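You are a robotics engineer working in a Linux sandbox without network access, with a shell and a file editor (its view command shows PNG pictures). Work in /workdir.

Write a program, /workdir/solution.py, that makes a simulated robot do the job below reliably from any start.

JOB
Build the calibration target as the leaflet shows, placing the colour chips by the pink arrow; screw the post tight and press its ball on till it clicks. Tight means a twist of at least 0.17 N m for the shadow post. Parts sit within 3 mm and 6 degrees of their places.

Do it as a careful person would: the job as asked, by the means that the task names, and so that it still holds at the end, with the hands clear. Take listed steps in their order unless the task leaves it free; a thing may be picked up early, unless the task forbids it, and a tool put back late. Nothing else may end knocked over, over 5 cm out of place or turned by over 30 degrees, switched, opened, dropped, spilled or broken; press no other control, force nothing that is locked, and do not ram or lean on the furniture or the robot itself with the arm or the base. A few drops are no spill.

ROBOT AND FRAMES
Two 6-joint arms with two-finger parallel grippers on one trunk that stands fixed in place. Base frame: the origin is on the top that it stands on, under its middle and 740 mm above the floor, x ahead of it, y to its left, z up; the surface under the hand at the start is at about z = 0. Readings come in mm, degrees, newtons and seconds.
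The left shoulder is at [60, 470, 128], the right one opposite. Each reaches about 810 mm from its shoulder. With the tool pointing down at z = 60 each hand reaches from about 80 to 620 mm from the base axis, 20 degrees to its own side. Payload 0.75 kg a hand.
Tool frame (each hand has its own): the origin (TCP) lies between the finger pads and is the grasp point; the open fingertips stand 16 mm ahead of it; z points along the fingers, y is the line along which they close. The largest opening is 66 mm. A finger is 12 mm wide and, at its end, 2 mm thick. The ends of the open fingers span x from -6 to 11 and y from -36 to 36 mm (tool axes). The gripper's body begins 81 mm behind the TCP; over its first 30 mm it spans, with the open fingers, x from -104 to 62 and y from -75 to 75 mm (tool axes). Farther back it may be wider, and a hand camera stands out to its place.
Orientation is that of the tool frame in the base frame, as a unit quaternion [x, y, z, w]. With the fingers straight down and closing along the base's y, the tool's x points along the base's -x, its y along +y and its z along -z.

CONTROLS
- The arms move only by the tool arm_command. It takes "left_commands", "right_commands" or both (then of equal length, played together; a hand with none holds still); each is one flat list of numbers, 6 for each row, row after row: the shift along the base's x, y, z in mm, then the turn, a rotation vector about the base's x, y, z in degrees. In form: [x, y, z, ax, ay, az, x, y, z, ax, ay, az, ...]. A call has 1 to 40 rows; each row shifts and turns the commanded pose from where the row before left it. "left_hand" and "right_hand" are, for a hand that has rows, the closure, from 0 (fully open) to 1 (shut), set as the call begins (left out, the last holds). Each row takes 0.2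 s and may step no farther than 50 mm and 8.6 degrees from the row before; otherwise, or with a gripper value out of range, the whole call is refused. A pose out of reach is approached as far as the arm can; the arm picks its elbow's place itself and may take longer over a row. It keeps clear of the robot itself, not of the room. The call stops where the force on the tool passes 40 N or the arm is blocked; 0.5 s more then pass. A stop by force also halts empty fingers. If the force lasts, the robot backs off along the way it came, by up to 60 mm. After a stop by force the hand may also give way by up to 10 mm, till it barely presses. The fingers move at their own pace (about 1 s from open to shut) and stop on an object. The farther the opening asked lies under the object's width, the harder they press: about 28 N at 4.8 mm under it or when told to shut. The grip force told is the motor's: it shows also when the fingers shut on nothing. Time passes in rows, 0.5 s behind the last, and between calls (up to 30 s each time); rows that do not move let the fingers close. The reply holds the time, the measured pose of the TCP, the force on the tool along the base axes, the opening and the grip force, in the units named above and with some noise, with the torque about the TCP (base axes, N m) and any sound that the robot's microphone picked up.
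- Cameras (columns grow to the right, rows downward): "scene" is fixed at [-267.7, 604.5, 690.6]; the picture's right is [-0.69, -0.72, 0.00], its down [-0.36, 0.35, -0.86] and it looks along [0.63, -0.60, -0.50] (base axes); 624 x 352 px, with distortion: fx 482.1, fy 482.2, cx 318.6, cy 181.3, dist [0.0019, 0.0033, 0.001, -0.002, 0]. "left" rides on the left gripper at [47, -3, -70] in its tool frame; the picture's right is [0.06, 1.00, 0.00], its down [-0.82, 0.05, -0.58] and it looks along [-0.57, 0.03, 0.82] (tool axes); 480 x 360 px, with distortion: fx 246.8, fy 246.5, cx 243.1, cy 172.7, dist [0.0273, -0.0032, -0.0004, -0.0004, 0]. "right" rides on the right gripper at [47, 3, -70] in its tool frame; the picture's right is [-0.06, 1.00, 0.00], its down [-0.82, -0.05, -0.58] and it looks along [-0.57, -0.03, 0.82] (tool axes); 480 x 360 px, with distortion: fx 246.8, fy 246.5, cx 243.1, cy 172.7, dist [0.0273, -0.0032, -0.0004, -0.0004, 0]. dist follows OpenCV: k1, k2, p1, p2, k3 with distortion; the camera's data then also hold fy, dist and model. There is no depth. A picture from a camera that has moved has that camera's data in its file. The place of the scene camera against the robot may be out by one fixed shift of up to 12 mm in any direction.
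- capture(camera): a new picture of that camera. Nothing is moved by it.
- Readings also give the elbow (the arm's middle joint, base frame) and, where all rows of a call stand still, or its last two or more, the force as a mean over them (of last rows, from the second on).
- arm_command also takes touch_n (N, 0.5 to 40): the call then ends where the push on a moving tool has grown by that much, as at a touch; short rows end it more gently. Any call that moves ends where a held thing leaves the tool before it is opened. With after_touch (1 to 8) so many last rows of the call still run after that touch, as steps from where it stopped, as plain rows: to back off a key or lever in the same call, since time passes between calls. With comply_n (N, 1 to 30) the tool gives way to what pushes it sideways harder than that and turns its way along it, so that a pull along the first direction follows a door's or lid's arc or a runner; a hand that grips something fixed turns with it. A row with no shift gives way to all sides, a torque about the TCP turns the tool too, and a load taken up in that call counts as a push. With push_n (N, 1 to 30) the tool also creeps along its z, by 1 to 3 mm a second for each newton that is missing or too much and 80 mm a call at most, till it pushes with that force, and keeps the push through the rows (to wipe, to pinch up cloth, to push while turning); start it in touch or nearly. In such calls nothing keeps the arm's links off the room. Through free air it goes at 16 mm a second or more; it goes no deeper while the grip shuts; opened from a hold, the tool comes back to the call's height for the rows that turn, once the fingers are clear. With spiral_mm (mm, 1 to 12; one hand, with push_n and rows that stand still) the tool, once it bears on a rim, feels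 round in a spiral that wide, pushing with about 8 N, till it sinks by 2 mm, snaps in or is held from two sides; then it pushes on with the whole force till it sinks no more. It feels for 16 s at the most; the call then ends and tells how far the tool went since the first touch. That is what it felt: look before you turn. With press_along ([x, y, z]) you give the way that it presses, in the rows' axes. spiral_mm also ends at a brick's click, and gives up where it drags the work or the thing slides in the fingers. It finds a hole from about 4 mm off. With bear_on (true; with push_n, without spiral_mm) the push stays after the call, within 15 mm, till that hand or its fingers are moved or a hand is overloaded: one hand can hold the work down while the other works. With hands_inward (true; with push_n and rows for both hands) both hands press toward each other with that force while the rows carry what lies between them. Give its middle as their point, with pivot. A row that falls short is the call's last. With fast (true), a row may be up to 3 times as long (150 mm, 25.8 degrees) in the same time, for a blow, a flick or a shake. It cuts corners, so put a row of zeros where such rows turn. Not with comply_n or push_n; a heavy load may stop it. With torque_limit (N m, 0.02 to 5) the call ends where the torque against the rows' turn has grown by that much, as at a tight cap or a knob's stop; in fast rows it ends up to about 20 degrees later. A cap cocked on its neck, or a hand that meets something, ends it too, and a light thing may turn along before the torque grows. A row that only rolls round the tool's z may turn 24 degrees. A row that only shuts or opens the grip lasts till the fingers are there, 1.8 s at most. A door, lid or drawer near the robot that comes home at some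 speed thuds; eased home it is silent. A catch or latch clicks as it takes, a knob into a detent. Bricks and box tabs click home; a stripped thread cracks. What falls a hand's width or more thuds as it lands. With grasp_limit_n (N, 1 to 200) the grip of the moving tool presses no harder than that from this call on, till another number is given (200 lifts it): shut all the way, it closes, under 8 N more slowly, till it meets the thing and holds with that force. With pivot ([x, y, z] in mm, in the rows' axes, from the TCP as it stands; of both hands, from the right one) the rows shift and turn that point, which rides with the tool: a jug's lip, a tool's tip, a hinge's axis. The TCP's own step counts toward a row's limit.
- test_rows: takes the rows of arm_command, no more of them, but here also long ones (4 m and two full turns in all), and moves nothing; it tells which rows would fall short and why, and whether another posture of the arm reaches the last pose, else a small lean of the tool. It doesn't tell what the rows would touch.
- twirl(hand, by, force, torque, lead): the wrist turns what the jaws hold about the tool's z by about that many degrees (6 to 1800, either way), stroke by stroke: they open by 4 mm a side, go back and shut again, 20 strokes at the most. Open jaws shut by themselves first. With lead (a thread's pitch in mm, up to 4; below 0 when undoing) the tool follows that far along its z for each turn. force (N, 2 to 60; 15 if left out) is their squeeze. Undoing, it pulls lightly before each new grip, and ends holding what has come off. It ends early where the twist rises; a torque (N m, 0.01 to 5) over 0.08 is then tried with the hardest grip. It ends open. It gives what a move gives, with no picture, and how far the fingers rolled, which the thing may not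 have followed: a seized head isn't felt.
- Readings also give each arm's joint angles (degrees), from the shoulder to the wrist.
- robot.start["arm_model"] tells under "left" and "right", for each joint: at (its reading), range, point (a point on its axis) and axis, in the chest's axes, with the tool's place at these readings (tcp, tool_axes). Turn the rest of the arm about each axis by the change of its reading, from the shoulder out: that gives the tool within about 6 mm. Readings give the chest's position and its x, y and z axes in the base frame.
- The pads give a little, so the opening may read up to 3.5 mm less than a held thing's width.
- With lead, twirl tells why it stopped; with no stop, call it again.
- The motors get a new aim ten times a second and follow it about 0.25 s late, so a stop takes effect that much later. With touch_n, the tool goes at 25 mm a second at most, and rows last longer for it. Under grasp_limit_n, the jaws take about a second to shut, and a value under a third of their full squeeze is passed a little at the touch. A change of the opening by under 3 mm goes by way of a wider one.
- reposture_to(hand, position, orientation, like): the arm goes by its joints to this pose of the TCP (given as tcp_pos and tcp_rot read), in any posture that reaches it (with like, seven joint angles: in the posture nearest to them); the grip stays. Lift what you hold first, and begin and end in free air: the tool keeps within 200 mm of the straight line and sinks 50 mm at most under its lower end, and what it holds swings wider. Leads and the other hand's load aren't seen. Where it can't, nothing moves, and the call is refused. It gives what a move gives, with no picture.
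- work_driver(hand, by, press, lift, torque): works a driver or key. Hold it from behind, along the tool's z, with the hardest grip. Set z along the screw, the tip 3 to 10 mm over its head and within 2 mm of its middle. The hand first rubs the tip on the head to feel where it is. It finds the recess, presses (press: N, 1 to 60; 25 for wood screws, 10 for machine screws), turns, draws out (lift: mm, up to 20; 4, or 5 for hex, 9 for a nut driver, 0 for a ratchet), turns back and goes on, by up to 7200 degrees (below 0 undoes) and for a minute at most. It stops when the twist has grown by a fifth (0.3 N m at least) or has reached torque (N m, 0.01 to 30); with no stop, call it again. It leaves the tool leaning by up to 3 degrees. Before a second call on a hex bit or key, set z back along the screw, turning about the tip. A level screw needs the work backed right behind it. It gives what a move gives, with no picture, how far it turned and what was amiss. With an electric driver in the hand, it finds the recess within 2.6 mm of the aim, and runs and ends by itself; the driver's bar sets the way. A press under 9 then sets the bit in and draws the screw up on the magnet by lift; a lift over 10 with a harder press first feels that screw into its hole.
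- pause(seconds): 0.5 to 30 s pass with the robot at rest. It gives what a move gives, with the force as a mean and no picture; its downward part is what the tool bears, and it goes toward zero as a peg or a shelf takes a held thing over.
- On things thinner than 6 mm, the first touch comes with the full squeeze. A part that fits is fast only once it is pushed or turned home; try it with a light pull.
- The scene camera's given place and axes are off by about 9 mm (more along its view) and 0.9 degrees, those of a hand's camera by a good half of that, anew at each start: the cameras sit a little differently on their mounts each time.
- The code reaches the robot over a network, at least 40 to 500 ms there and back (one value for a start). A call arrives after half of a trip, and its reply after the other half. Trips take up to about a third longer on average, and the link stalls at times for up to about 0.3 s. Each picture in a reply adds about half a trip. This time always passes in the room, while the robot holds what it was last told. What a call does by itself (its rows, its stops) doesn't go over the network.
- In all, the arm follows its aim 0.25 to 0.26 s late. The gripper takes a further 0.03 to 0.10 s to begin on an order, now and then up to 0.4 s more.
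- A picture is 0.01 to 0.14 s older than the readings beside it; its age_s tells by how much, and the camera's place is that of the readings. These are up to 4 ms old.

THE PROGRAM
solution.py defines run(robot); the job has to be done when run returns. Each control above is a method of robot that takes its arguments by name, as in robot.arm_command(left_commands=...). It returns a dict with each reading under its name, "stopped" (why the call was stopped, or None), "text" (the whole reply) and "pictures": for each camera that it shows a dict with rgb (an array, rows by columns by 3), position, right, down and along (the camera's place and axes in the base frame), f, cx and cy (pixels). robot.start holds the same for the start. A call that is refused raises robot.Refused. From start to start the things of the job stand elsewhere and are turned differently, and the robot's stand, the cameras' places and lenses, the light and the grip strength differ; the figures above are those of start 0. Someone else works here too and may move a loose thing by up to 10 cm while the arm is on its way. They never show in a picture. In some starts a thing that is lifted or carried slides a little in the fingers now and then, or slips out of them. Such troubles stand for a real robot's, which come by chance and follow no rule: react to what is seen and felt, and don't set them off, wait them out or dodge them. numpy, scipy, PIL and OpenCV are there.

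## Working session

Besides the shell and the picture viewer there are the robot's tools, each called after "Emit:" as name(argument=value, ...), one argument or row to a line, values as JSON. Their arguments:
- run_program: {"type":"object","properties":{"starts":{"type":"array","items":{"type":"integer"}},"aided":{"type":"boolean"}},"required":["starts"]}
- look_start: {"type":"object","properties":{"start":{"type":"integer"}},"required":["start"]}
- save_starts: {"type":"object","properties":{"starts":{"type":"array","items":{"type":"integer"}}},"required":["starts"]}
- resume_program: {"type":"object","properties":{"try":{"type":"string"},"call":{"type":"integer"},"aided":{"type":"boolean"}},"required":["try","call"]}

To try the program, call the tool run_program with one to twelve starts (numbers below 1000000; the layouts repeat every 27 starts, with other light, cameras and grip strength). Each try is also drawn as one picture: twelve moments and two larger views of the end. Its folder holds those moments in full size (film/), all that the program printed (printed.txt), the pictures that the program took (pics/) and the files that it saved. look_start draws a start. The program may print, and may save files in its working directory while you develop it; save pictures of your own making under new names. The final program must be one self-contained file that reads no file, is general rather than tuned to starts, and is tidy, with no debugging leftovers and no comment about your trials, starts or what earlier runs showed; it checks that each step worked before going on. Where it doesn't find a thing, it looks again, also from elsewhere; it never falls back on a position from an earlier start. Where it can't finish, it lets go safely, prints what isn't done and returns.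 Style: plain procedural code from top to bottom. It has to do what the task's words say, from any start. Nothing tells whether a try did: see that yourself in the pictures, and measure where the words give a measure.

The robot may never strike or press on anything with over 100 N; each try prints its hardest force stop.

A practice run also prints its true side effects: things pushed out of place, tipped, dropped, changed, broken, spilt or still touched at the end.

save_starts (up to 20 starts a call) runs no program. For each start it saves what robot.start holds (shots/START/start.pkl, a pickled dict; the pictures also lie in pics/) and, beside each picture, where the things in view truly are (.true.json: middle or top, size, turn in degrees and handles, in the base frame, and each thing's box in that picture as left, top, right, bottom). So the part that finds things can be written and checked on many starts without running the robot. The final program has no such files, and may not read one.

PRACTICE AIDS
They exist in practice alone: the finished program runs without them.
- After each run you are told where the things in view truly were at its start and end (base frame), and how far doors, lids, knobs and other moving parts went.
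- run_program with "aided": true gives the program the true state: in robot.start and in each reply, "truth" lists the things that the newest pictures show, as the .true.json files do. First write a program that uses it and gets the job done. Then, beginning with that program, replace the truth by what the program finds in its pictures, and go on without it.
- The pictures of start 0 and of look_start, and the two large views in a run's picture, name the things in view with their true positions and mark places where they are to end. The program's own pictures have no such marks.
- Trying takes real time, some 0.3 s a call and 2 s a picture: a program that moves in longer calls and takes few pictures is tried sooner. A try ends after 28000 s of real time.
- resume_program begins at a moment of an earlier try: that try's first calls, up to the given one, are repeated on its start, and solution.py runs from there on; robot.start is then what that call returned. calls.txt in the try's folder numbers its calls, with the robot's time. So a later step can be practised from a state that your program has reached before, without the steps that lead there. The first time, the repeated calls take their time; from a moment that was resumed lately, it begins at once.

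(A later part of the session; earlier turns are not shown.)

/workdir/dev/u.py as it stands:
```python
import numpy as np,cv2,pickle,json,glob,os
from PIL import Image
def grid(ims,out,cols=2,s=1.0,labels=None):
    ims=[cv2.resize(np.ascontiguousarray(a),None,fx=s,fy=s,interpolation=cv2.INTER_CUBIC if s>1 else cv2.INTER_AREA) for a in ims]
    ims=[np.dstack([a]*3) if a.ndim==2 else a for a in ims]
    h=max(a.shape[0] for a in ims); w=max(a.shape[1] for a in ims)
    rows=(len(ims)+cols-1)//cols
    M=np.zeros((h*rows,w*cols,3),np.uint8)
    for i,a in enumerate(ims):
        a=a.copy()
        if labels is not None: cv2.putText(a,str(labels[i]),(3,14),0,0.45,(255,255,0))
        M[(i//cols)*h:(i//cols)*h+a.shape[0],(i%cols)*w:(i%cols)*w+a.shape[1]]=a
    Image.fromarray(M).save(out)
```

Emit:
run_program(
  starts=[3,4,10,7],
  aided=true,
)

```text
start 3: the program ran to its end; ended at 210 s after 133 calls; force stops 0; side effects: none; picture: runs/005_start3/film.png
truly, at the start (base frame, mm): target plate middle [360.0, -187.0, 30.0], turned -90.0 degrees; black target ring middle [326.0, -439.0, 17.0], turned -95.0 degrees; grey target ring middle [460.0, -518.0, 14.0], turned 8.0 degrees; white target ring middle [256.0, -370.0, 17.0], turned -127.0 degrees; red colour chip middle [430.0, 13.0, 19.0], turned -82.0 degrees; orange colour chip middle [385.0, 2.0, 19.0], turned 102.0 degrees; yellow colour chip middle [267.0, 45.0, 19.0], turned 173.0 degrees; green colour chip middle [467.0, -33.0, 19.0], turned 6.0 degrees; blue colour chip middle [299.0, -45.0, 19.0], turned -170.0 degrees; purple colour chip middle [195.0, -66.0, 9.0], turned 24.0 degrees; shadow post middle [418.0, -423.0, 42.0], turned -61.0 degrees; post ball middle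 [285.0, -486.0, 20.0], turned 10.0 degrees; blue t-shirt middle [508.0, 408.0, 39.0], its own corners (two of the hem, then the upper outer ends) [[569.0, 434.0, 5.0], [518.0, 386.0, 5.0], [401.0, 419.0, 5.0], [484.0, 448.0, 5.0]], the middle of its top edge [492.0, 429.0, 82.0], 17% lying open; target kit board middle [360.0, -232.0, 8.0], turned -90.0 degrees; laundry basket middle [490.0, 288.0, 38.0], turned -180.0 degrees; orange t-shirt middle [480.0, 189.0, 39.0], its own corners (two of the hem, then the upper outer ends) [[475.0, 108.0, 6.0], [457.0, 184.0, 5.0], [578.0, 206.0, 5.0], [407.0, 128.0, 7.0]], the middle of its top edge [533.0, 281.0, 6.0], 17% lying open
truly, at the end (base frame, mm): target plate middle [360.0, -187.0, 30.0], turned -90.0 degrees; black target ring middle [326.0, -439.0, 17.0], turned -95.0 degrees; grey target ring middle [460.0, -518.0, 14.0], turned 8.0 degrees; white target ring middle [256.0, -370.0, 17.0], turned -127.0 degrees; red colour chip middle [430.0, 13.0, 19.0], turned -82.0 degrees; orange colour chip middle [385.0, 2.0, 19.0], turned 102.0 degrees; yellow colour chip middle [267.0, 45.0, 19.0], turned 173.0 degrees; green colour chip middle [467.0, -33.0, 19.0], turned 6.0 degrees; blue colour chip middle [299.0, -45.0, 19.0], turned -170.0 degrees; purple colour chip middle [195.0, -66.0, 9.0], turned 24.0 degrees; shadow post middle [418.0, -423.0, 42.0], turned -61.0 degrees; post ball middle [285.0, -486.0, 20.0], turned 10.0 degrees; target kit board middle [360.0, -232.0, 8.0], turned -90.0 degrees; blue t-shirt middle [508.0, 408.0, 39.0], its own corners (two of the hem, then the upper outer ends) [[569.0, 434.0, 5.0], [518.0, 386.0, 5.0], [401.0, 419.0, 5.0], [484.0, 448.0, 5.0]], the middle of its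 top edge [492.0, 429.0, 82.0], 17% lying open; leaflet middle [630.0, -188.0, 133.0], turned -90.0 degrees; laundry basket middle [490.0, 288.0, 38.0], turned -180.0 degrees

start 4: the program ran to its end; ended at 166 s after 133 calls; force stops 0; side effects: none; picture: runs/005_start4/film.png
truly, at the start (base frame, mm): target plate middle [392.0, -188.0, 30.0], turned -159.0 degrees; black target ring middle [328.0, -519.0, 13.0], turned 156.0 degrees; grey target ring middle [195.0, -366.0, 12.0], turned -78.0 degrees; white target ring middle [408.0, -399.0, 17.0], turned 83.0 degrees; red colour chip middle [402.0, 39.0, 19.0], turned -164.0 degrees; orange colour chip middle [336.0, -7.0, 19.0], turned 73.0 degrees; yellow colour chip middle [232.0, -21.0, 19.0], turned -123.0 degrees; green colour chip middle [430.0, -47.0, 19.0], turned -70.0 degrees; blue colour chip middle [386.0, -52.0, 19.0], turned 100.0 degrees; purple colour chip middle [243.0, -102.0, 19.0], turned 49.0 degrees; shadow post middle [501.0, -495.0, 42.0], turned -166.0 degrees; post ball middle [474.0, -362.0, 20.0], turned -111.0 degrees; blue t-shirt middle [508.0, 408.0, 39.0], its own corners (two of the hem, then the upper outer ends) [[569.0, 434.0, 5.0], [518.0, 386.0, 5.0], [401.0, 419.0, 5.0], [484.0, 448.0, 5.0]], the middle of its top edge [492.0, 429.0, 82.0], 17% lying open; laundry basket middle [490.0, 288.0, 38.0], turned -180.0 degrees; orange t-shirt middle [480.0, 189.0, 39.0], its own corners (two of the hem, then the upper outer ends) [[475.0, 108.0, 6.0], [457.0, 184.0, 5.0], [578.0, 206.0, 5.0], [407.0, 128.0, 7.0]], the middle of its top edge [533.0, 281.0, 6.0], 17% lying open; target kit board middle [360.0, -232.0, 8.0], turned -90.0 degrees
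truly, at the end (base frame, mm): target plate middle [392.0, -188.0, 30.0], turned -159.0 degrees; black target ring middle [328.0, -519.0, 13.0], turned 156.0 degrees; grey target ring middle [195.0, -366.0, 12.0], turned -78.0 degrees; white target ring middle [408.0, -399.0, 17.0], turned 83.0 degrees; red colour chip middle [402.0, 39.0, 19.0], turned -164.0 degrees; orange colour chip middle [336.0, -7.0, 19.0], turned 73.0 degrees; yellow colour chip middle [232.0, -21.0, 19.0], turned -123.0 degrees; green colour chip middle [430.0, -47.0, 19.0], turned -70.0 degrees; blue colour chip middle [386.0, -52.0, 19.0], turned 100.0 degrees; purple colour chip middle [243.0, -102.0, 19.0], turned 49.0 degrees; shadow post middle [501.0, -495.0, 42.0], turned -166.0 degrees; post ball middle [474.0, -362.0, 20.0], turned -111.0 degrees; target kit board middle [360.0, -232.0, 8.0], turned -90.0 degrees; blue t-shirt middle [508.0, 408.0, 39.0], its own corners (two of the hem, then the upper outer ends) [[569.0, 434.0, 5.0], [518.0, 386.0, 5.0], [401.0, 419.0, 5.0], [484.0, 448.0, 5.0]], the middle of its top edge [492.0, 429.0, 82.0], 17% lying open; leaflet middle [624.0, -195.0, 133.0], turned -90.0 degrees; laundry basket middle [490.0, 288.0, 38.0], turned -180.0 degrees

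start 10: the program ran to its end; ended at 164 s after 133 calls; force stops 0; side effects: none; picture: runs/005_start10/film.png
truly, at the start (base frame, mm): target plate middle [360.0, -187.0, 30.0], turned -90.0 degrees; black target ring middle [305.0, -446.0, 17.0], turned -48.0 degrees; grey target ring middle [478.0, -467.0, 17.0], turned 45.0 degrees; white target ring middle [216.0, -457.0, 17.0], turned 15.0 degrees; red colour chip middle [436.0, 42.0, 19.0], turned 79.0 degrees; orange colour chip middle [302.0, 58.0, 14.0], turned -50.0 degrees; yellow colour chip middle [232.0, 24.0, 19.0], turned 27.0 degrees; green colour chip middle [426.0, -26.0, 19.0], turned 81.0 degrees; blue colour chip middle [248.0, -38.0, 19.0], turned -19.0 degrees; purple colour chip middle [176.0, -61.0, 9.0], turned 41.0 degrees; shadow post middle [281.0, -493.0, 42.0], turned 177.0 degrees; post ball middle [444.0, -398.0, 20.0], turned 34.0 degrees; blue t-shirt middle [508.0, 408.0, 39.0], its own corners (two of the hem, then the upper outer ends) [[569.0, 434.0, 5.0], [518.0, 386.0, 5.0], [401.0, 419.0, 5.0], [484.0, 448.0, 5.0]], the middle of its top edge [492.0, 429.0, 82.0], 17% lying open; laundry basket middle [490.0, 288.0, 38.0], turned -180.0 degrees; orange t-shirt middle [480.0, 189.0, 39.0], its own corners (two of the hem, then the upper outer ends) [[475.0, 108.0, 6.0], [457.0, 184.0, 5.0], [578.0, 206.0, 5.0], [407.0, 128.0, 7.0]], the middle of its top edge [533.0, 281.0, 6.0], 17% lying open; target kit board middle [360.0, -232.0, 8.0], turned -90.0 degrees
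truly, at the end (base frame, mm): target plate middle [360.0, -187.0, 30.0], turned -90.0 degrees; black target ring middle [305.0, -446.0, 17.0], turned -48.0 degrees; grey target ring middle [478.0, -467.0, 17.0], turned 45.0 degrees; white target ring middle [216.0, -457.0, 17.0], turned 15.0 degrees; red colour chip middle [436.0, 42.0, 19.0], turned 79.0 degrees; orange colour chip middle [302.0, 58.0, 14.0], turned -50.0 degrees; yellow colour chip middle [232.0, 24.0, 19.0], turned 27.0 degrees; green colour chip middle [426.0, -26.0, 19.0], turned 81.0 degrees; blue colour chip middle [248.0, -38.0, 19.0], turned -19.0 degrees; purple colour chip middle [176.0, -61.0, 9.0], turned 41.0 degrees; shadow post middle [281.0, -493.0, 42.0], turned 177.0 degrees; target kit board middle [360.0, -232.0, 8.0], turned -90.0 degrees; blue t-shirt middle [508.0, 408.0, 39.0], its own corners (two of the hem, then the upper outer ends) [[569.0, 434.0, 5.0], [518.0, 386.0, 5.0], [401.0, 419.0, 5.0], [484.0, 448.0, 5.0]], the middle of its top edge [492.0, 429.0, 82.0], 17% lying open; laundry basket middle [490.0, 288.0, 38.0], turned -180.0 degrees; leaflet middle [630.0, -188.0, 133.0], turned -90.0 degrees; orange t-shirt middle [480.0, 189.0, 39.0], its own corners (two of the hem, then the upper outer ends) [[475.0, 108.0, 6.0], [457.0, 184.0, 5.0], [578.0, 206.0, 5.0], [407.0, 128.0, 7.0]], the middle of its top edge [533.0, 281.0, 6.0], 17% lying open

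start 7: the program ran to its end; ended at 168 s after 133 calls; force stops 0; side effects: none; picture: runs/005_start7/film.png
truly, at the start (base frame, mm): target plate middle [360.0, -187.0, 30.0], turned -90.0 degrees; black target ring middle [491.0, -464.0, 17.0], turned 98.0 degrees; grey target ring middle [163.0, -372.0, 7.0], turned 94.0 degrees; white target ring middle [272.0, -381.0, 17.0], turned -55.0 degrees; red colour chip middle [481.0, -21.0, 19.0], turned -165.0 degrees; orange colour chip middle [347.0, 29.0, 19.0], turned 120.0 degrees; yellow colour chip middle [297.0, 100.0, 9.0], turned -112.0 degrees; green colour chip middle [401.0, -40.0, 19.0], turned -97.0 degrees; blue colour chip middle [350.0, -47.0, 19.0], turned -96.0 degrees; purple colour chip middle [270.0, -47.0, 19.0], turned -79.0 degrees; shadow post middle [333.0, -540.0, 32.0], turned -76.0 degrees; post ball middle [184.0, -425.0, 10.0], turned -152.0 degrees; blue t-shirt middle [508.0, 408.0, 39.0], its own corners (two of the hem, then the upper outer ends) [[569.0, 433.0, 5.0], [518.0, 386.0, 5.0], [401.0, 419.0, 5.0], [484.0, 448.0, 5.0]], the middle of its top edge [492.0, 428.0, 82.0], 17% lying open; laundry basket middle [490.0, 287.0, 38.0], turned -180.0 degrees; orange t-shirt middle [480.0, 189.0, 39.0], its own corners (two of the hem, then the upper outer ends) [[475.0, 108.0, 6.0], [457.0, 184.0, 5.0], [578.0, 205.0, 5.0], [407.0, 128.0, 7.0]], the middle of its top edge [533.0, 281.0, 6.0], 17% lying open; target kit board middle [360.0, -232.0, 8.0], turned -90.0 degrees
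truly, at the end (base frame, mm): target plate middle [360.0, -187.0, 30.0], turned -90.0 degrees; black target ring middle [491.0, -464.0, 17.0], turned 98.0 degrees; grey target ring middle [163.0, -372.0, 7.0], turned 94.0 degrees; white target ring middle [272.0, -381.0, 17.0], turned -55.0 degrees; red colour chip middle [481.0, -21.0, 19.0], turned -165.0 degrees; orange colour chip middle [347.0, 29.0, 19.0], turned 120.0 degrees; yellow colour chip middle [297.0, 100.0, 9.0], turned -112.0 degrees; green colour chip middle [401.0, -40.0, 19.0], turned -97.0 degrees; blue colour chip middle [350.0, -47.0, 19.0], turned -96.0 degrees; purple colour chip middle [270.0, -47.0, 19.0], turned -79.0 degrees; shadow post middle [333.0, -540.0, 32.0], turned -76.0 degrees; post ball middle [184.0, -425.0, 10.0], turned -152.0 degrees; target kit board middle [360.0, -232.0, 8.0], turned -90.0 degrees; blue t-shirt middle [508.0, 408.0, 39.0], its own corners (two of the hem, then the upper outer ends) [[569.0, 433.0, 5.0], [518.0, 386.0, 5.0], [401.0, 419.0, 5.0], [484.0, 448.0, 5.0]], the middle of its top edge [492.0, 428.0, 82.0], 17% lying open; laundry basket middle [490.0, 287.0, 38.0], turned -180.0 degrees; leaflet middle [629.0, -210.0, 133.0], turned -90.0 degrees
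```

```bash
ls /workdir/runs
```

```text
003_start13
004_start0
005_start10
005_start3
005_start4
005_start7
```

```bash
cd /workdir; cat > dev/kin.py <<'E'
import numpy as np
from scipy.spatial.transform import Rotation as Rot
J=[0,1,3,4,5,6]
class Arm:
    def __init__(s,m):
        s.q0=np.radians(np.array(m['at'])[J]); s.pt=np.array(m['point'])[J]+[0,0,128]; s.ax=np.array(m['axis'])[J]
        s.ax/=np.linalg.norm(s.ax,axis=1)[:,None]
        s.p0=np.array(m['tcp'])+[0,0,128]; u,_,v=np.linalg.svd(np.array(m['tool_axes']).T); s.R0=u@v
        s.lim=np.radians(np.array(m['range'])[J])
    def fk(s,q):
        R=np.eye(3); t=np.zeros(3); A=[];P=[]
        for i in range(6):
            A.append(R@s.ax[i]); P.append(R@s.pt[i]+t)
            Ri=Rot.from_rotvec(s.ax[i]*(q[i]-s.q0[i])).as_matrix()
            t=t+R@(s.pt[i]-Ri@s.pt[i]); R=R@Ri
        p=R@s.p0+t; A=np.array(A);P=np.array(P)
        return p,R@s.R0,np.vstack([np.cross(A,p-P).T,A.T]),P,A
    def ik(s,p,R,q):
        q=q.copy()
        for _ in range(50):
            pp,RR,Jm,_,_=s.fk(q)
            e=np.r_[p-pp,Rot.from_matrix(R@RR.T).as_rotvec()]
            q+=np.linalg.solve(Jm,e)
            if np.abs(e).max()<1e-6:break
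        return q
E
python3 - <<'E'
import sys; sys.path.insert(0,'dev')
from u import *; from kin import *
np.set_printoptions(precision=2,suppress=True,linewidth=200)
L=pickle.load(open('runs/005_start3/log.pkl','rb'))
A=Arm(L[0]['r']['arm_model']['right'])
for i,e in enumerate(L):
    if e['kind']!='go':continue
    r=e['r']; q=np.radians(np.array(r['right_joint angles'])[J])
    p,R,Jm,_,_=A.fk(q)
    qc=A.ik(e['p'],e['R'],q)
    pr=np.array(r['right_tcp_pos'])
    if i<38 or i>58: print(i,e['p'],'rd-cmd',pr-e['p'],'fk-rd',p-pr,'q',np.degrees(q),'qc-q',np.degrees(qc-q),np.array(r['right_mean force']).round(1))
E
```

```text
1 [ 340. -187.  220.] rd-cmd [-1.7 -3.  -2.2] fk-rd [-0.29 -0.13 -0.58] q [45.3  7.3 82.9 -0.2 90.6 45.3] qc-q [-0.01  0.19 -0.78  0.24 -0.17 -0.05] [-3.4 -3.3 -1.9]
2 [ 306.66 -190.    213.4 ] rd-cmd [ 1.24  0.2  -4.4 ] fk-rd [-0.14  0.14  0.03] q [48.7  3.4 89.5 -0.3 87.9 48.7] qc-q [-0.09 -0.74  0.09  0.34 -0.12 -0.14] [3.7 3.8 1.7]
4 [ 360.1 -190.   200.8] rd-cmd [-1.3 -2.  -2.5] fk-rd [ 0.15  0.32 -0.2 ] q [ 38.7  17.8  73.    8.9 101.1  40. ] qc-q [-0.19  0.26 -0.87  0.6   0.43 -0.6 ] [-3.9 -3.2 -1.6]
6 [ 270.69 -190.    176.89] rd-cmd [ 0.21 -0.1  -3.19] fk-rd [-0.04  0.23 -0.09] q [ 60.6  -5.1 107.7 -14.1  71.4  64.4] qc-q [-0.2  -0.75  0.21  0.37 -0.46 -0.34] [2.3 3.9 0.5]
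8 [ 313.82 -248.9   183.29] rd-cmd [-0.82  1.3  -2.29] fk-rd [ 0.37 -0.04  0.32] q [ 31.5 -10.5 112.9  18.   68.   26.4] qc-q [-0.47 -0.17 -0.13  0.41  0.37 -0.82] [3.1 2.2 1. ]
10 [ 313.82 -130.74  185.34] rd-cmd [-1.22 -2.06 -2.84] fk-rd [0.03 0.01 0.06] q [ 58.2  24.6  66.6 -11.1 106.1  56.3] qc-q [-0.12  0.26 -1.06  0.28  0.41  0.2 ] [-2.6 -4.7 -1.4]
12 [ 337.07 -214.17  166.72] rd-cmd [-0.87  1.37 -5.12] fk-rd [-0.09 -0.06  0.38] q [42.8  5.1 96.4  0.3 79.3 -2.2] qc-q [-0.09 -0.69 -0.04 -0.3  -0.03 -0.13] [3.6 4.2 0.9]
14 [ 363.   -222.42  166.72] rd-cmd [-4.4  -1.58 -3.22] fk-rd [ 0.12 -0.38 -0.4 ] q [ 39.1   7.   93.7   0.6  80.4 -50.9] qc-q [ 0.15  0.03 -0.75 -0.63 -0.35  0.11] [-4.1 -2.4 -1.1]
16 [ 387.17 -209.93  166.72] rd-cmd [-4.27 -0.97 -3.42] fk-rd [ 0.16 -0.17  0.39] q [ 38.3  12.4  86.2   0.8  82.9 -96.9] qc-q [ 0.17 -0.34 -0.12 -0.84 -1.05  0.33] [-4.5 -3.2 -2. ]
18 [ 363.   -180.62  141.13] rd-cmd [-2.6  -2.28 -2.73] fk-rd [-0.08 -0.06 -0.14] q [ 48.   20.6  80.3  -9.   91.3 -41.3] qc-q [ 0.38 -0.05 -0.5  -0.93 -0.31  0.45] [-3.7 -4.6 -1.3]
20 [ 334.25 -216.99  124.09] rd-cmd [-1.95 -0.21 -4.69] fk-rd [0.49 0.   0.24] q [ 42.4   0.3 111.4   0.9  59.1  -3.4] qc-q [ 0.05 -0.52 -0.2  -0.39 -0.03  0.58] [3.3 3.2 0. ]
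22 [ 342.49 -190.    120.04] rd-cmd [-2.29 -4.9  -2.44] fk-rd [ 0.16 -0.09 -0.22] q [44.6  9.9 98.8 -0.3 71.8 44.5] qc-q [ 0.14  0.44 -1.16  0.34  0.24  0.18] [-3.1 -3.7 -0.8]
24 [ 340.43 -171.67  138.72] rd-cmd [-1.83 -3.73 -2.62] fk-rd [ 0.03 -0.36 -0.3 ] q [47.  11.5 92.9 -0.9 76.6 92. ] qc-q [-0.25 -0.   -0.58  0.95 -0.42 -0.3 ] [-3.3 -3.7 -1.2]
26 [ 357.   -151.58  166.72] rd-cmd [-0.9  -4.12 -3.62] fk-rd [-0.55  0.29  0.08] q [ 47.2  15.8  81.4  -0.9  84.2 137.2] qc-q [-0.22 -0.33 -0.22  0.94 -0.89 -0.27] [-3.6 -4.4 -1.8]
28 [ 357.   -115.33  152.62] rd-cmd [-1.5  -2.37 -3.02] fk-rd [-0.4  -0.25 -0.63] q [ 54.1  31.4  61.1  -9.6 101.6 143.1] qc-q [-0.28 -0.92  0.47  0.71 -1.61  0.06] [-3.8 -5.4 -1.6]
30 [ 362.39 -193.63  141.13] rd-cmd [-0.49 -0.37 -6.83] fk-rd [-0.    0.01 -0.23] q [35.7 13.5 91.6 14.2 78.6 78. ] qc-q [-0.43 -0.74 -0.2   0.92  0.23 -1.12] [4.6 3.6 0.6]
32 [ 349.66 -190.    101.37] rd-cmd [-0.06 -1.4  -6.27] fk-rd [0.18 0.27 0.46] q [44.  13.1 98.7 -0.2 68.9 44.7] qc-q [ 0.02 -0.68 -0.21  0.24  0.22 -0.74] [ 4.1  4.1 -0.3]
34 [ 309.89 -190.     96.51] rd-cmd [ 0.21 -2.9  -3.61] fk-rd [-0.09 -0.24 -0.06] q [ 59.3   1.3 119.3 -28.6  50.3  75.8] qc-q [ 0.11 -0.24 -0.52  0.48  0.1  -0.14] [ 2.4  3.9 -0.5]
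36 [ 340. -187.  120.] rd-cmd [-3.5 -2.9 -1.3] fk-rd [-0.12  0.17  0.54] q [45.6  9.7 98.7 -0.4 71.7 45.6] qc-q [-0.31  0.71 -1.14  0.44  0.36 -0.36] [-3.3 -3.  -0.6]
37 [ 340. -187.  120.] rd-cmd [-3.7 -2.9 -1.3] fk-rd [-0.16 -0.11 -0.15] q [45.5  9.8 98.7 -0.2 71.8 45.5] qc-q [-0.21  0.61 -1.14  0.24  0.26 -0.26] [-3.9 -3.2 -0.9]
59 [ 344. -187.  120.] rd-cmd [-3.7 -2.5 -2.1] fk-rd [0.   0.24 0.29] q [45.1 10.5 97.8 -0.1 72.1 45. ] qc-q [-0.21  0.42 -0.95  0.14  0.16 -0.17] [-3.9 -3.5 -0.9]
60 [ 346. -187.  120.] rd-cmd [-3.7 -2.1 -2.1] fk-rd [ 0.03 -0.09 -0.31] q [44.9 10.8 97.5 -0.1 72.1 44.8] qc-q [-0.21  0.37 -1.    0.14  0.27 -0.17] [-4.1 -3.  -0.8]
61 [ 348. -187.  120.] rd-cmd [-3.6 -2.  -1.4] fk-rd [-0.04 -0.13  0.08] q [44.7 11.  97.  -0.1 72.4 44.5] qc-q [-0.21  0.42 -0.86  0.14  0.07 -0.07] [-3.6 -3.  -0.6]
62 [ 350. -187.  120.] rd-cmd [-4.  -1.6 -1.5] fk-rd [0.02 0.12 0.07] q [44.6 11.3 96.6 -0.1 72.5 44.4] qc-q [-0.31  0.38 -0.83  0.14  0.08 -0.17] [-3.8 -3.2 -1.1]
63 [ 348. -187.  120.] rd-cmd [-1.8 -1.6 -1.5] fk-rd [-0.18  0.12  0.07] q [44.6 11.3 96.6 -0.1 72.5 44.4] qc-q [-0.11  0.12 -0.46  0.14 -0.03  0.03] [-1.6 -1.1 -0.3]
64 [ 346. -187.  120.] rd-cmd [ 0.3 -1.6 -1.6] fk-rd [-0.03  0.37  0.17] q [44.6 11.3 96.6 -0.1 72.4 44.3] qc-q [ 0.09 -0.13 -0.1   0.14 -0.03  0.33] [1.6 0.9 0.6]
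65 [ 344. -187.  120.] rd-cmd [ 1.1 -1.6 -2.6] fk-rd [-0.16  0.04 -0.32] q [44.7 11.3 96.9 -0.1 72.3 44.5] qc-q [ 0.19 -0.38 -0.05  0.14 -0.04  0.33] [3.3 2.6 0.5]
66 [ 342. -187.  120.] rd-cmd [ 2.2 -1.3 -3.1] fk-rd [-0.22 -0.23 -0.12] q [44.8 11.2 97.1 -0.1 72.2 44.7] qc-q [ 0.29 -0.54  0.11  0.14 -0.04  0.33] [3.4 2.6 0.5]
67 [ 340. -187.  120.] rd-cmd [ 1.6 -1.9 -5.2] fk-rd [ 0.06  0.03 -0.49] q [45.  11.2 97.6 -0.1 72.  44.9] qc-q [ 0.29 -0.79 -0.04  0.14  0.06  0.34] [4.6 3.5 0.4]
68 [ 338. -187.  120.] rd-cmd [ 2.2 -2.1 -4.8] fk-rd [0.29 0.04 0.21] q [45.1 10.9 97.8 -0.1 72.  45.1] qc-q [ 0.4  -0.74  0.11  0.14 -0.04  0.34] [4.3 4.  0. ]
69 [ 336. -187.  120.] rd-cmd [ 1.5 -1.8 -5.8] fk-rd [-0.27  0.37  0.13] q [45.5 10.7 98.3 -0.1 71.8 45.3] qc-q [ 0.21 -0.79 -0.05  0.14  0.06  0.35] [4.4 3.8 0.1]
70 [ 334. -187.  120.] rd-cmd [ 1.4 -2.3 -5.4] fk-rd [-0.07 -0.08 -0.16] q [45.6 10.4 98.7 -0.1 71.8 45.5] qc-q [ 0.31 -0.74 -0.1   0.14 -0.03  0.36] [ 4.2  3.5 -0.1]
71 [ 332. -187.  120.] rd-cmd [ 1.7 -2.2 -5.6] fk-rd [ 0.08  0.19 -0.07] q [45.8 10.2 99.  -0.1 71.6 45.6] qc-q [ 0.32 -0.78 -0.06  0.14  0.07  0.47] [ 4.2  3.7 -0.1]
72 [ 336. -187.  120.] rd-cmd [-2.5 -2.1 -5.4] fk-rd [ 0.28  0.09 -0.27] q [45.8 10.2 99.  -0.1 71.6 45.6] qc-q [-0.09 -0.29 -0.75  0.14  0.26  0.05] [ 0.3  0.2 -1.3]
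73 [ 340. -187.  120.] rd-cmd [-3.3 -2.4 -3. ] fk-rd [ 0.12 -0.42 -0.2 ] q [45.4 10.2 98.5 -0.1 71.9 45.3] qc-q [-0.11  0.21 -0.94  0.14  0.16 -0.06] [-3.3 -2.8 -1.2]
74 [ 344. -187.  120.] rd-cmd [-3.1 -1.7 -2. ] fk-rd [-0.25 -0.2  -0.01] q [45.1 10.6 97.7 -0.1 72.1 44.9] qc-q [-0.21  0.32 -0.85  0.14  0.16 -0.07] [-3.6 -3.2 -1.3]
75 [ 344. -185.  120.] rd-cmd [-1.8 -2.8 -1.9] fk-rd [-0.14  0.31 -0.22] q [45.1 10.9 97.3 -0.1 72.1 44.9] qc-q [-0.01  0.27 -0.8   0.14  0.26  0.13] [-3.6 -3.6 -1.2]
76 [ 344. -183.  120.] rd-cmd [-0.8 -3.8 -2.2] fk-rd [-0.34  0.11 -0.52] q [45.1 11.2 97.  -0.1 72.2 44.9] qc-q [ 0.19  0.22 -0.86  0.14  0.27  0.33] [-3.4 -3.6 -1.1]
77 [ 344. -181.  120.] rd-cmd [-0.9 -4.8 -1.9] fk-rd [ 0.44 -0.2  -0.23] q [45.1 11.4 96.6 -0.1 72.5 45.1] qc-q [ 0.39  0.28 -0.82  0.14  0.07  0.33] [-3.3 -4.2 -0.8]
78 [ 344. -179.  120.] rd-cmd [-1.3 -5.  -2.4] fk-rd [0.05 0.19 0.56] q [45.4 11.5 96.4 -0.1 72.5 45.3] qc-q [ 0.29  0.43 -0.99  0.14  0.18  0.33] [-3.3 -4.4 -0.8]
79 [ 344. -177.  120.] rd-cmd [-0.5 -4.6 -1.6] fk-rd [ 0.   -0.45 -0.57] q [45.5 11.9 95.9 -0.1 72.7 45.4] qc-q [ 0.38  0.29 -0.85  0.14  0.09  0.43] [-3.1 -4.3 -0.8]
80 [ 344. -179.  120.] rd-cmd [-0.4 -2.4 -1.5] fk-rd [ 0.26 -0.29 -0.18] q [45.5 11.9 95.8 -0.1 72.7 45.4] qc-q [ 0.19  0.03 -0.39  0.14 -0.02  0.23] [-1.6 -2.4 -0.2]
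81 [ 344. -181.  120.] rd-cmd [-0.3 -0.3 -1.6] fk-rd [ 0.4  -0.14 -0.08] q [45.5 11.9 95.8 -0.1 72.6 45.4] qc-q [-0.01 -0.22 -0.02  0.14 -0.03  0.03] [1.6 1.8 0.8]
82 [ 344. -183.  120.] rd-cmd [-0.7  0.7 -2.9] fk-rd [-0.02  0.02 -0.27] q [45.5 11.9 96.1 -0.1 72.5 45.3] qc-q [-0.21 -0.48  0.04  0.14 -0.03 -0.07] [2.4 3.1 1.4]
83 [ 344. -185.  120.] rd-cmd [-0.7  0.4 -5.1] fk-rd [-0.33  0.01 -0.54] q [45.3 11.9 96.6 -0.1 72.3 45.2] qc-q [-0.21 -0.73 -0.1   0.14  0.06 -0.17] [3.5 4.  0.2]
84 [ 344. -187.  120.] rd-cmd [-0.7  0.9 -5.4] fk-rd [0.21 0.07 0.17] q [45.1 11.7 96.8 -0.1 72.2 44.9] qc-q [-0.21 -0.78  0.05  0.14  0.06 -0.07] [ 3.8  4.3 -0.4]
85 [ 344. -189.  120.] rd-cmd [-0.6  0.7 -5.1] fk-rd [ 0.04  0.22 -0.21] q [44.9 11.5 97.1 -0.1 72.2 44.7] qc-q [-0.22 -0.84  0.11  0.14 -0.04 -0.07] [ 3.6  4.8 -0. ]
86 [ 344. -191.  120.] rd-cmd [-1.   0.3 -5.4] fk-rd [-0.45  0.24 -0.08] q [44.7 11.1 97.7  0.  72.  44.5] qc-q [-0.22 -0.69 -0.14  0.04  0.06 -0.08] [4.1 4.8 0. ]
87 [ 344. -193.  120.] rd-cmd [-1.3  0.5 -5.1] fk-rd [0.01 0.26 0.22] q [44.5 10.8 98.   0.  71.9 44.3] qc-q [-0.23 -0.64 -0.1   0.04  0.06 -0.08] [3.7 4.4 0.1]
88 [ 344. -195.  120.] rd-cmd [-1.6  0.4 -5.1] fk-rd [-0.17 -0.05 -0.36] q [44.3 10.6 98.4  0.  71.9 44.1] qc-q [-0.23 -0.69 -0.15  0.04 -0.03 -0.09] [ 3.6  4.2 -0.4]
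89 [ 344. -191.  120.] rd-cmd [-1.6 -3.6 -4.9] fk-rd [-0.17 -0.05 -0.56] q [44.3 10.6 98.4  0.  71.9 44.1] qc-q [ 0.18 -0.19 -0.84  0.04  0.16  0.32] [ 0.1  0.2 -1.2]
90 [ 344. -187.  120.] rd-cmd [-1.5 -5.1 -2.9] fk-rd [ 0.24 -0.11 -0.6 ] q [44.5 10.6 98.   0.  71.9 44.3] qc-q [ 0.39  0.32 -1.15  0.04  0.36  0.53] [-2.6 -3.7 -1.1]
91 [ 344. -183.  120.] rd-cmd [-1.3 -4.8 -1.8] fk-rd [-0.52 -0.09 -0.51] q [45.  11.  97.2  0.  72.3 44.8] qc-q [ 0.29  0.42 -1.06  0.04  0.17  0.43] [-3.1 -4.  -0.9]
92 [ 344. -183.  122.] rd-cmd [-1.1 -4.5 -2.3] fk-rd [-0.02  0.31 -0.02] q [45.  11.  96.8  0.  72.6 44.8] qc-q [ 0.29  0.31 -0.9   0.04  0.22  0.43] [-3.2 -3.7 -1.2]
93 [ 344. -183.  124.] rd-cmd [-1.4 -4.7 -3.8] fk-rd [-0.1   0.13 -0.02] q [45.  11.  96.7  0.  72.9 44.9] qc-q [ 0.29  0.2  -1.05  0.04  0.28  0.33] [-2.8 -3.4 -1.4]
94 [ 344. -183.  126.] rd-cmd [-1.5 -4.4 -4.7] fk-rd [ 0.09 -0.08  0.38] q [45.  11.  96.4  0.  73.3 44.9] qc-q [ 0.29  0.09 -0.99  0.04  0.23  0.34] [-2.  -2.5 -1.4]
95 [ 344. -183.  128.] rd-cmd [-1.  -4.2 -4.4] fk-rd [0.03 0.16 0.08] q [45.  11.  96.   0.  73.7 44.9] qc-q [ 0.29 -0.01 -0.84  0.04  0.19  0.34] [-1.8 -2.9 -1.8]
96 [ 344. -183.  130.] rd-cmd [-1.4 -4.1 -5.5] fk-rd [-0.34  0.28  0.19] q [45.1 11.  95.8  0.  74.1 44.9] qc-q [ 0.19 -0.12 -0.9   0.04  0.14  0.34] [-1.2 -2.  -2.4]
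97 [ 344. -183.  128.] rd-cmd [-0.8 -3.4 -3.1] fk-rd [-0.45  0.07 -0.22] q [45.1 11.  95.8  0.  73.9 44.9] qc-q [ 0.19 -0.01 -0.64  0.04 -0.01  0.34] [-0.  -0.9 -0.7]
98 [ 344. -183.  126.] rd-cmd [ 0.  -2.6 -1.1] fk-rd [-0.51  0.01 -0.23] q [45.1 11.  95.8  0.  73.6 45. ] qc-q [ 0.19  0.09 -0.39  0.04 -0.07  0.24] [-0.5 -0.5  0.3]
99 [ 344. -183.  124.] rd-cmd [ 1.  -2.1  0.7] fk-rd [-0.06  0.03 -0.03] q [45.1 11.  95.8 -0.2 73.2 45. ] qc-q [ 0.19  0.2  -0.15  0.24 -0.02  0.23] [1.2 0.8 1.2]
100 [ 344. -183.  122.] rd-cmd [ 1.1 -1.8  1.5] fk-rd [-0.13 -0.24  0.17] q [45.1 11.  96.  -0.2 72.9 45.1] qc-q [ 0.19  0.31 -0.1   0.24 -0.08  0.13] [1.1 0.4 1.7]
101 [ 344. -183.  120.] rd-cmd [ 1.1 -1.7  2.4] fk-rd [ 0.15 -0.06  0.27] q [45.1 11.  96.2 -0.2 72.5 45.1] qc-q [ 0.19  0.42 -0.06  0.24 -0.03  0.13] [1.1 0.1 1.8]
102 [ 344. -183.  118.] rd-cmd [ 0.8 -1.8  2.3] fk-rd [ 0.35 -0.06  0.17] q [45.1 11.1 96.5 -0.2 72.1 45.1] qc-q [ 0.19  0.44 -0.12  0.24  0.01  0.13] [0.5 0.5 2. ]
103 [ 344. -183.  116.] rd-cmd [ 1.  -1.6  2.2] fk-rd [ 0.4  -0.01 -0.13] q [45.1 11.3 96.7 -0.2 71.7 45.2] qc-q [ 0.19  0.35 -0.09  0.24  0.06  0.03] [1.1 0.3 1.8]
104 [ 344. -183.  114.] rd-cmd [ 0.9 -1.8  2.2] fk-rd [ 0.13 -0.17 -0.33] q [45.1 11.4 97.  -0.2 71.4 45.2] qc-q [ 0.19  0.37 -0.15  0.24  0.01  0.03] [0.5 0.2 2.1]
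105 [ 344. -183.  112.] rd-cmd [ 0.9 -1.6  2.4] fk-rd [-0.37  0.12 -0.22] q [45.2 11.5 97.2 -0.2 71.1 45.2] qc-q [ 0.09  0.39 -0.12  0.24 -0.04  0.03] [ 0.6 -0.1  2.3]
106 [ 344. -183.  116.] rd-cmd [-0.5 -3.  -1.8] fk-rd [-0.56 -0.08 -0.51] q [45.2 11.5 97.3 -0.2 71.6 45.2] qc-q [ 0.09  0.15 -0.69  0.24  0.16  0.03] [-0.2 -1.3  0. ]
107 [ 344. -183.  120.] rd-cmd [-1.8 -4.2 -5.2] fk-rd [-0.25  0.12 -0.1 ] q [45.2 11.5 97.1 -0.2 72.3 45.2] qc-q [ 0.09 -0.08 -0.96  0.24  0.17  0.03] [-2.2 -2.4 -1.8]
108 [ 344. -183.  124.] rd-cmd [-2.  -4.1 -6.6] fk-rd [-0.2  -0.14 -0.2 ] q [45.2 11.5 96.6 -0.2 73.1 45.2] qc-q [ 0.09 -0.3  -0.95  0.24  0.08  0.03] [-1.7 -1.7 -2. ]
110 [ 344. -183.  124.] rd-cmd [-0.5 -0.2 -5.7] fk-rd [-0.14 -0.16 -0.43] q [45.1 11.4 96.6  0.5 72.  44.9] qc-q [-0.34 -0.86 -0.01  0.66 -0.15 -0.53] [ 3.4  4.1 -0.1]
111 [ 344. -183.  124.] rd-cmd [-0.9  0.2 -5.8] fk-rd [-0.26  0.42  0.43] q [44.6 10.6 97.6  1.9 70.5 43.9] qc-q [-0.37 -0.71 -0.07  0.42  0.03 -0.45] [ 3.9  4.5 -0.1]
112 [ 344. -183.  124.] rd-cmd [-1.6 -3.7 -5.8] fk-rd [0.02 0.24 0.32] q [44.6 10.6 97.6  1.1 71.4 44. ] qc-q [ 0.16 -0.06 -1.01  0.06  0.45  0.37] [-1.4 -1.8 -1.9]
113 [ 344. -183.  124.] rd-cmd [-1.8 -4.5 -1.8] fk-rd [ 0.2  -0.12  0.27] q [45.1 10.6 96.8 -0.2 72.8 45.3] qc-q [ 0.19  0.6  -1.15  0.24  0.38 -0.07] [-3.1 -4.2 -1. ]
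114 [ 344. -183.  124.] rd-cmd [-0.9 -4.6 -1.9] fk-rd [ 0.37  0.25 -0.36] q [45.5 11.5 95.7 -1.2 74.1 46. ] qc-q [ 0.31  0.38 -0.99  0.15  0.42  0.05] [-3.1 -3.9 -1. ]
115 [ 344. -183.  124.] rd-cmd [-1.5 -3.6 -2.2] fk-rd [-0.44 -0.06 -0.79] q [46.2 12.2 94.9 -2.2 75.4 47. ] qc-q [ 0.11  0.37 -1.13  0.1   0.47 -0.18] [-3.4 -4.2 -1.3]
116 [ 344. -183.  124.] rd-cmd [-0.7  0.2 -5.8] fk-rd [-0.23 -0.06  0.15] q [45.7 11.9 95.8 -0.6 73.1 45.8] qc-q [-0.41 -0.7  -0.15  0.64  0.08 -0.57] [3.4 4.3 0.3]
118 [ 344. -183.  124.] rd-cmd [-2.8 -2.  -5.6] fk-rd [-0.18  0.26  0.01] q [45.1 11.9 95.8  0.7 73.9 44.9] qc-q [-0.33 -0.03 -1.08  0.43  0.61 -0.49] [-1.5 -0.9 -1.8]
119 [ 344. -183.  124.] rd-cmd [-3.3 -1.6 -2. ] fk-rd [0.17 0.09 0.04] q [44.7 12.4 94.4  1.6 75.9 44.1] qc-q [-0.45  0.16 -0.61  0.6  -0.05 -0.47] [-3.9 -3.  -1. ]
120 [ 344. -183.  124.] rd-cmd [ 0.7 -0.9 -3.4] fk-rd [ 0.02 -0.2  -0.23] q [44.6 12.4 94.7  1.1 74.6 44.1] qc-q [ 0.17 -0.53  0.02  0.03 -0.09  0.31] [2.5 2.4 0.5]
121 [ 344. -183.  124.] rd-cmd [ 1.5 -1.4 -5.9] fk-rd [0.28 0.16 0.11] q [45.1 12.2 95.4 -0.2 73.4 45.3] qc-q [ 0.19 -1.    0.25  0.24 -0.22 -0.07] [4.6 3.8 0.1]
122 [ 344. -183.  124.] rd-cmd [ 0.8 -1.2 -6. ] fk-rd [-0.09  0.25 -0.29] q [45.8 11.5 96.5 -1.4 72.  46.5] qc-q [ 0.02 -0.95  0.08  0.31 -0.14 -0.39] [4.4 4.  0.2]
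123 [ 344. -183.  124.] rd-cmd [ 1.  -1.3 -6.2] fk-rd [-0.01  0.11 -0.27] q [46.3 10.7 97.7 -2.6 70.3 47.2] qc-q [ 0.06 -0.79 -0.19  0.34  0.25 -0.16] [4.  4.  0.3]
124 [ 344. -183.  124.] rd-cmd [-3.1 -2.6 -2.2] fk-rd [-0.05  0.42  0.28] q [45.6 10.8 96.6 -0.4 72.9 45.6] qc-q [-0.31  0.4  -0.95  0.44  0.28 -0.37] [-3.4 -3.1 -1.1]
126 [ 344. -183.  124.] rd-cmd [-3.4 -2.6 -2.5] fk-rd [0.13 0.26 0.38] q [45.5 10.9 96.5 -0.2 73.1 44.2] qc-q [-0.21  0.3  -0.85  0.24  0.08 -0.46] [-3.9 -3.3 -1.3]
127 [ 344. -183.  124.] rd-cmd [-2.6 -1.6 -2.5] fk-rd [0.06 0.01 0.37] q [45.5 10.9 96.5 -0.2 72.8 42.6] qc-q [-0.21  0.3  -0.85  0.24  0.38 -0.36] [-0.7 -0.8  0.2]
128 [ 344. -183.  124.] rd-cmd [-2.5 -2.2 -1.7] fk-rd [0.04 0.2  0.38] q [45.5 11.  96.2 -0.3 73.3 44. ] qc-q [-0.21  0.2  -0.55  0.34 -0.12 -0.26] [-3.1 -3.2 -0.9]
129 [ 344. -183.  124.] rd-cmd [-1.9 -1.6 -1.7] fk-rd [0.17 0.34 0.37] q [45.5 11.  96.2 -0.3 73.  45.2] qc-q [-0.21  0.2  -0.55  0.34  0.18  0.03] [-0.1 -0.1  0.4]
130 [ 344. -183.  124.] rd-cmd [-2.  -2.2 -1.7] fk-rd [0.02 0.21 0.38] q [45.5 11.  96.2 -0.4 73.2 46.8] qc-q [-0.21  0.2  -0.55  0.44 -0.02 -0.07] [-1.8 -1.5 -0.4]
131 [ 344. -183.  124.] rd-cmd [-1.4 -1.3 -1.8] fk-rd [ 0.14  0.04 -0.23] q [45.5 11.1 96.2 -0.4 72.9 48.2] qc-q [-0.21  0.1  -0.55  0.44  0.28  0.03] [0.  0.5 0.4]
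132 [ 344. -183.  124.] rd-cmd [-1.8 -0.9 -1.8] fk-rd [ 0.07  0.12 -0.23] q [45.5 11.1 96.2 -0.2 72.9 45.7] qc-q [-0.21  0.1  -0.55  0.24  0.28 -0.47] [-0.9 -0.5  0.1]
```

```bash
cd /workdir; python3 - <<'E'
import sys; sys.path.insert(0,'dev')
from u import *
ims=[]
for s in (3,4,10,7):
    L=pickle.load(open(f'runs/005_start{s}/log.pkl','rb'))
    im=[e['r']['pictures']['right']['rgb'] for e in L if e['kind']=='cap']
    ims+=[im[i] for i in (0,7,15,21)]
grid(ims,'dev/a.png',4,1)
L=pickle.load(open(f'runs/005_start10/log.pkl','rb'))
im=[e['r']['pictures']['right']['rgb'] for e in L if e['kind']=='cap']
grid([(255*(im[16]/255.)**0.7).astype(np.uint8)[:260]],'dev/b.png',1,4)
E
```

```text
(no output)
```

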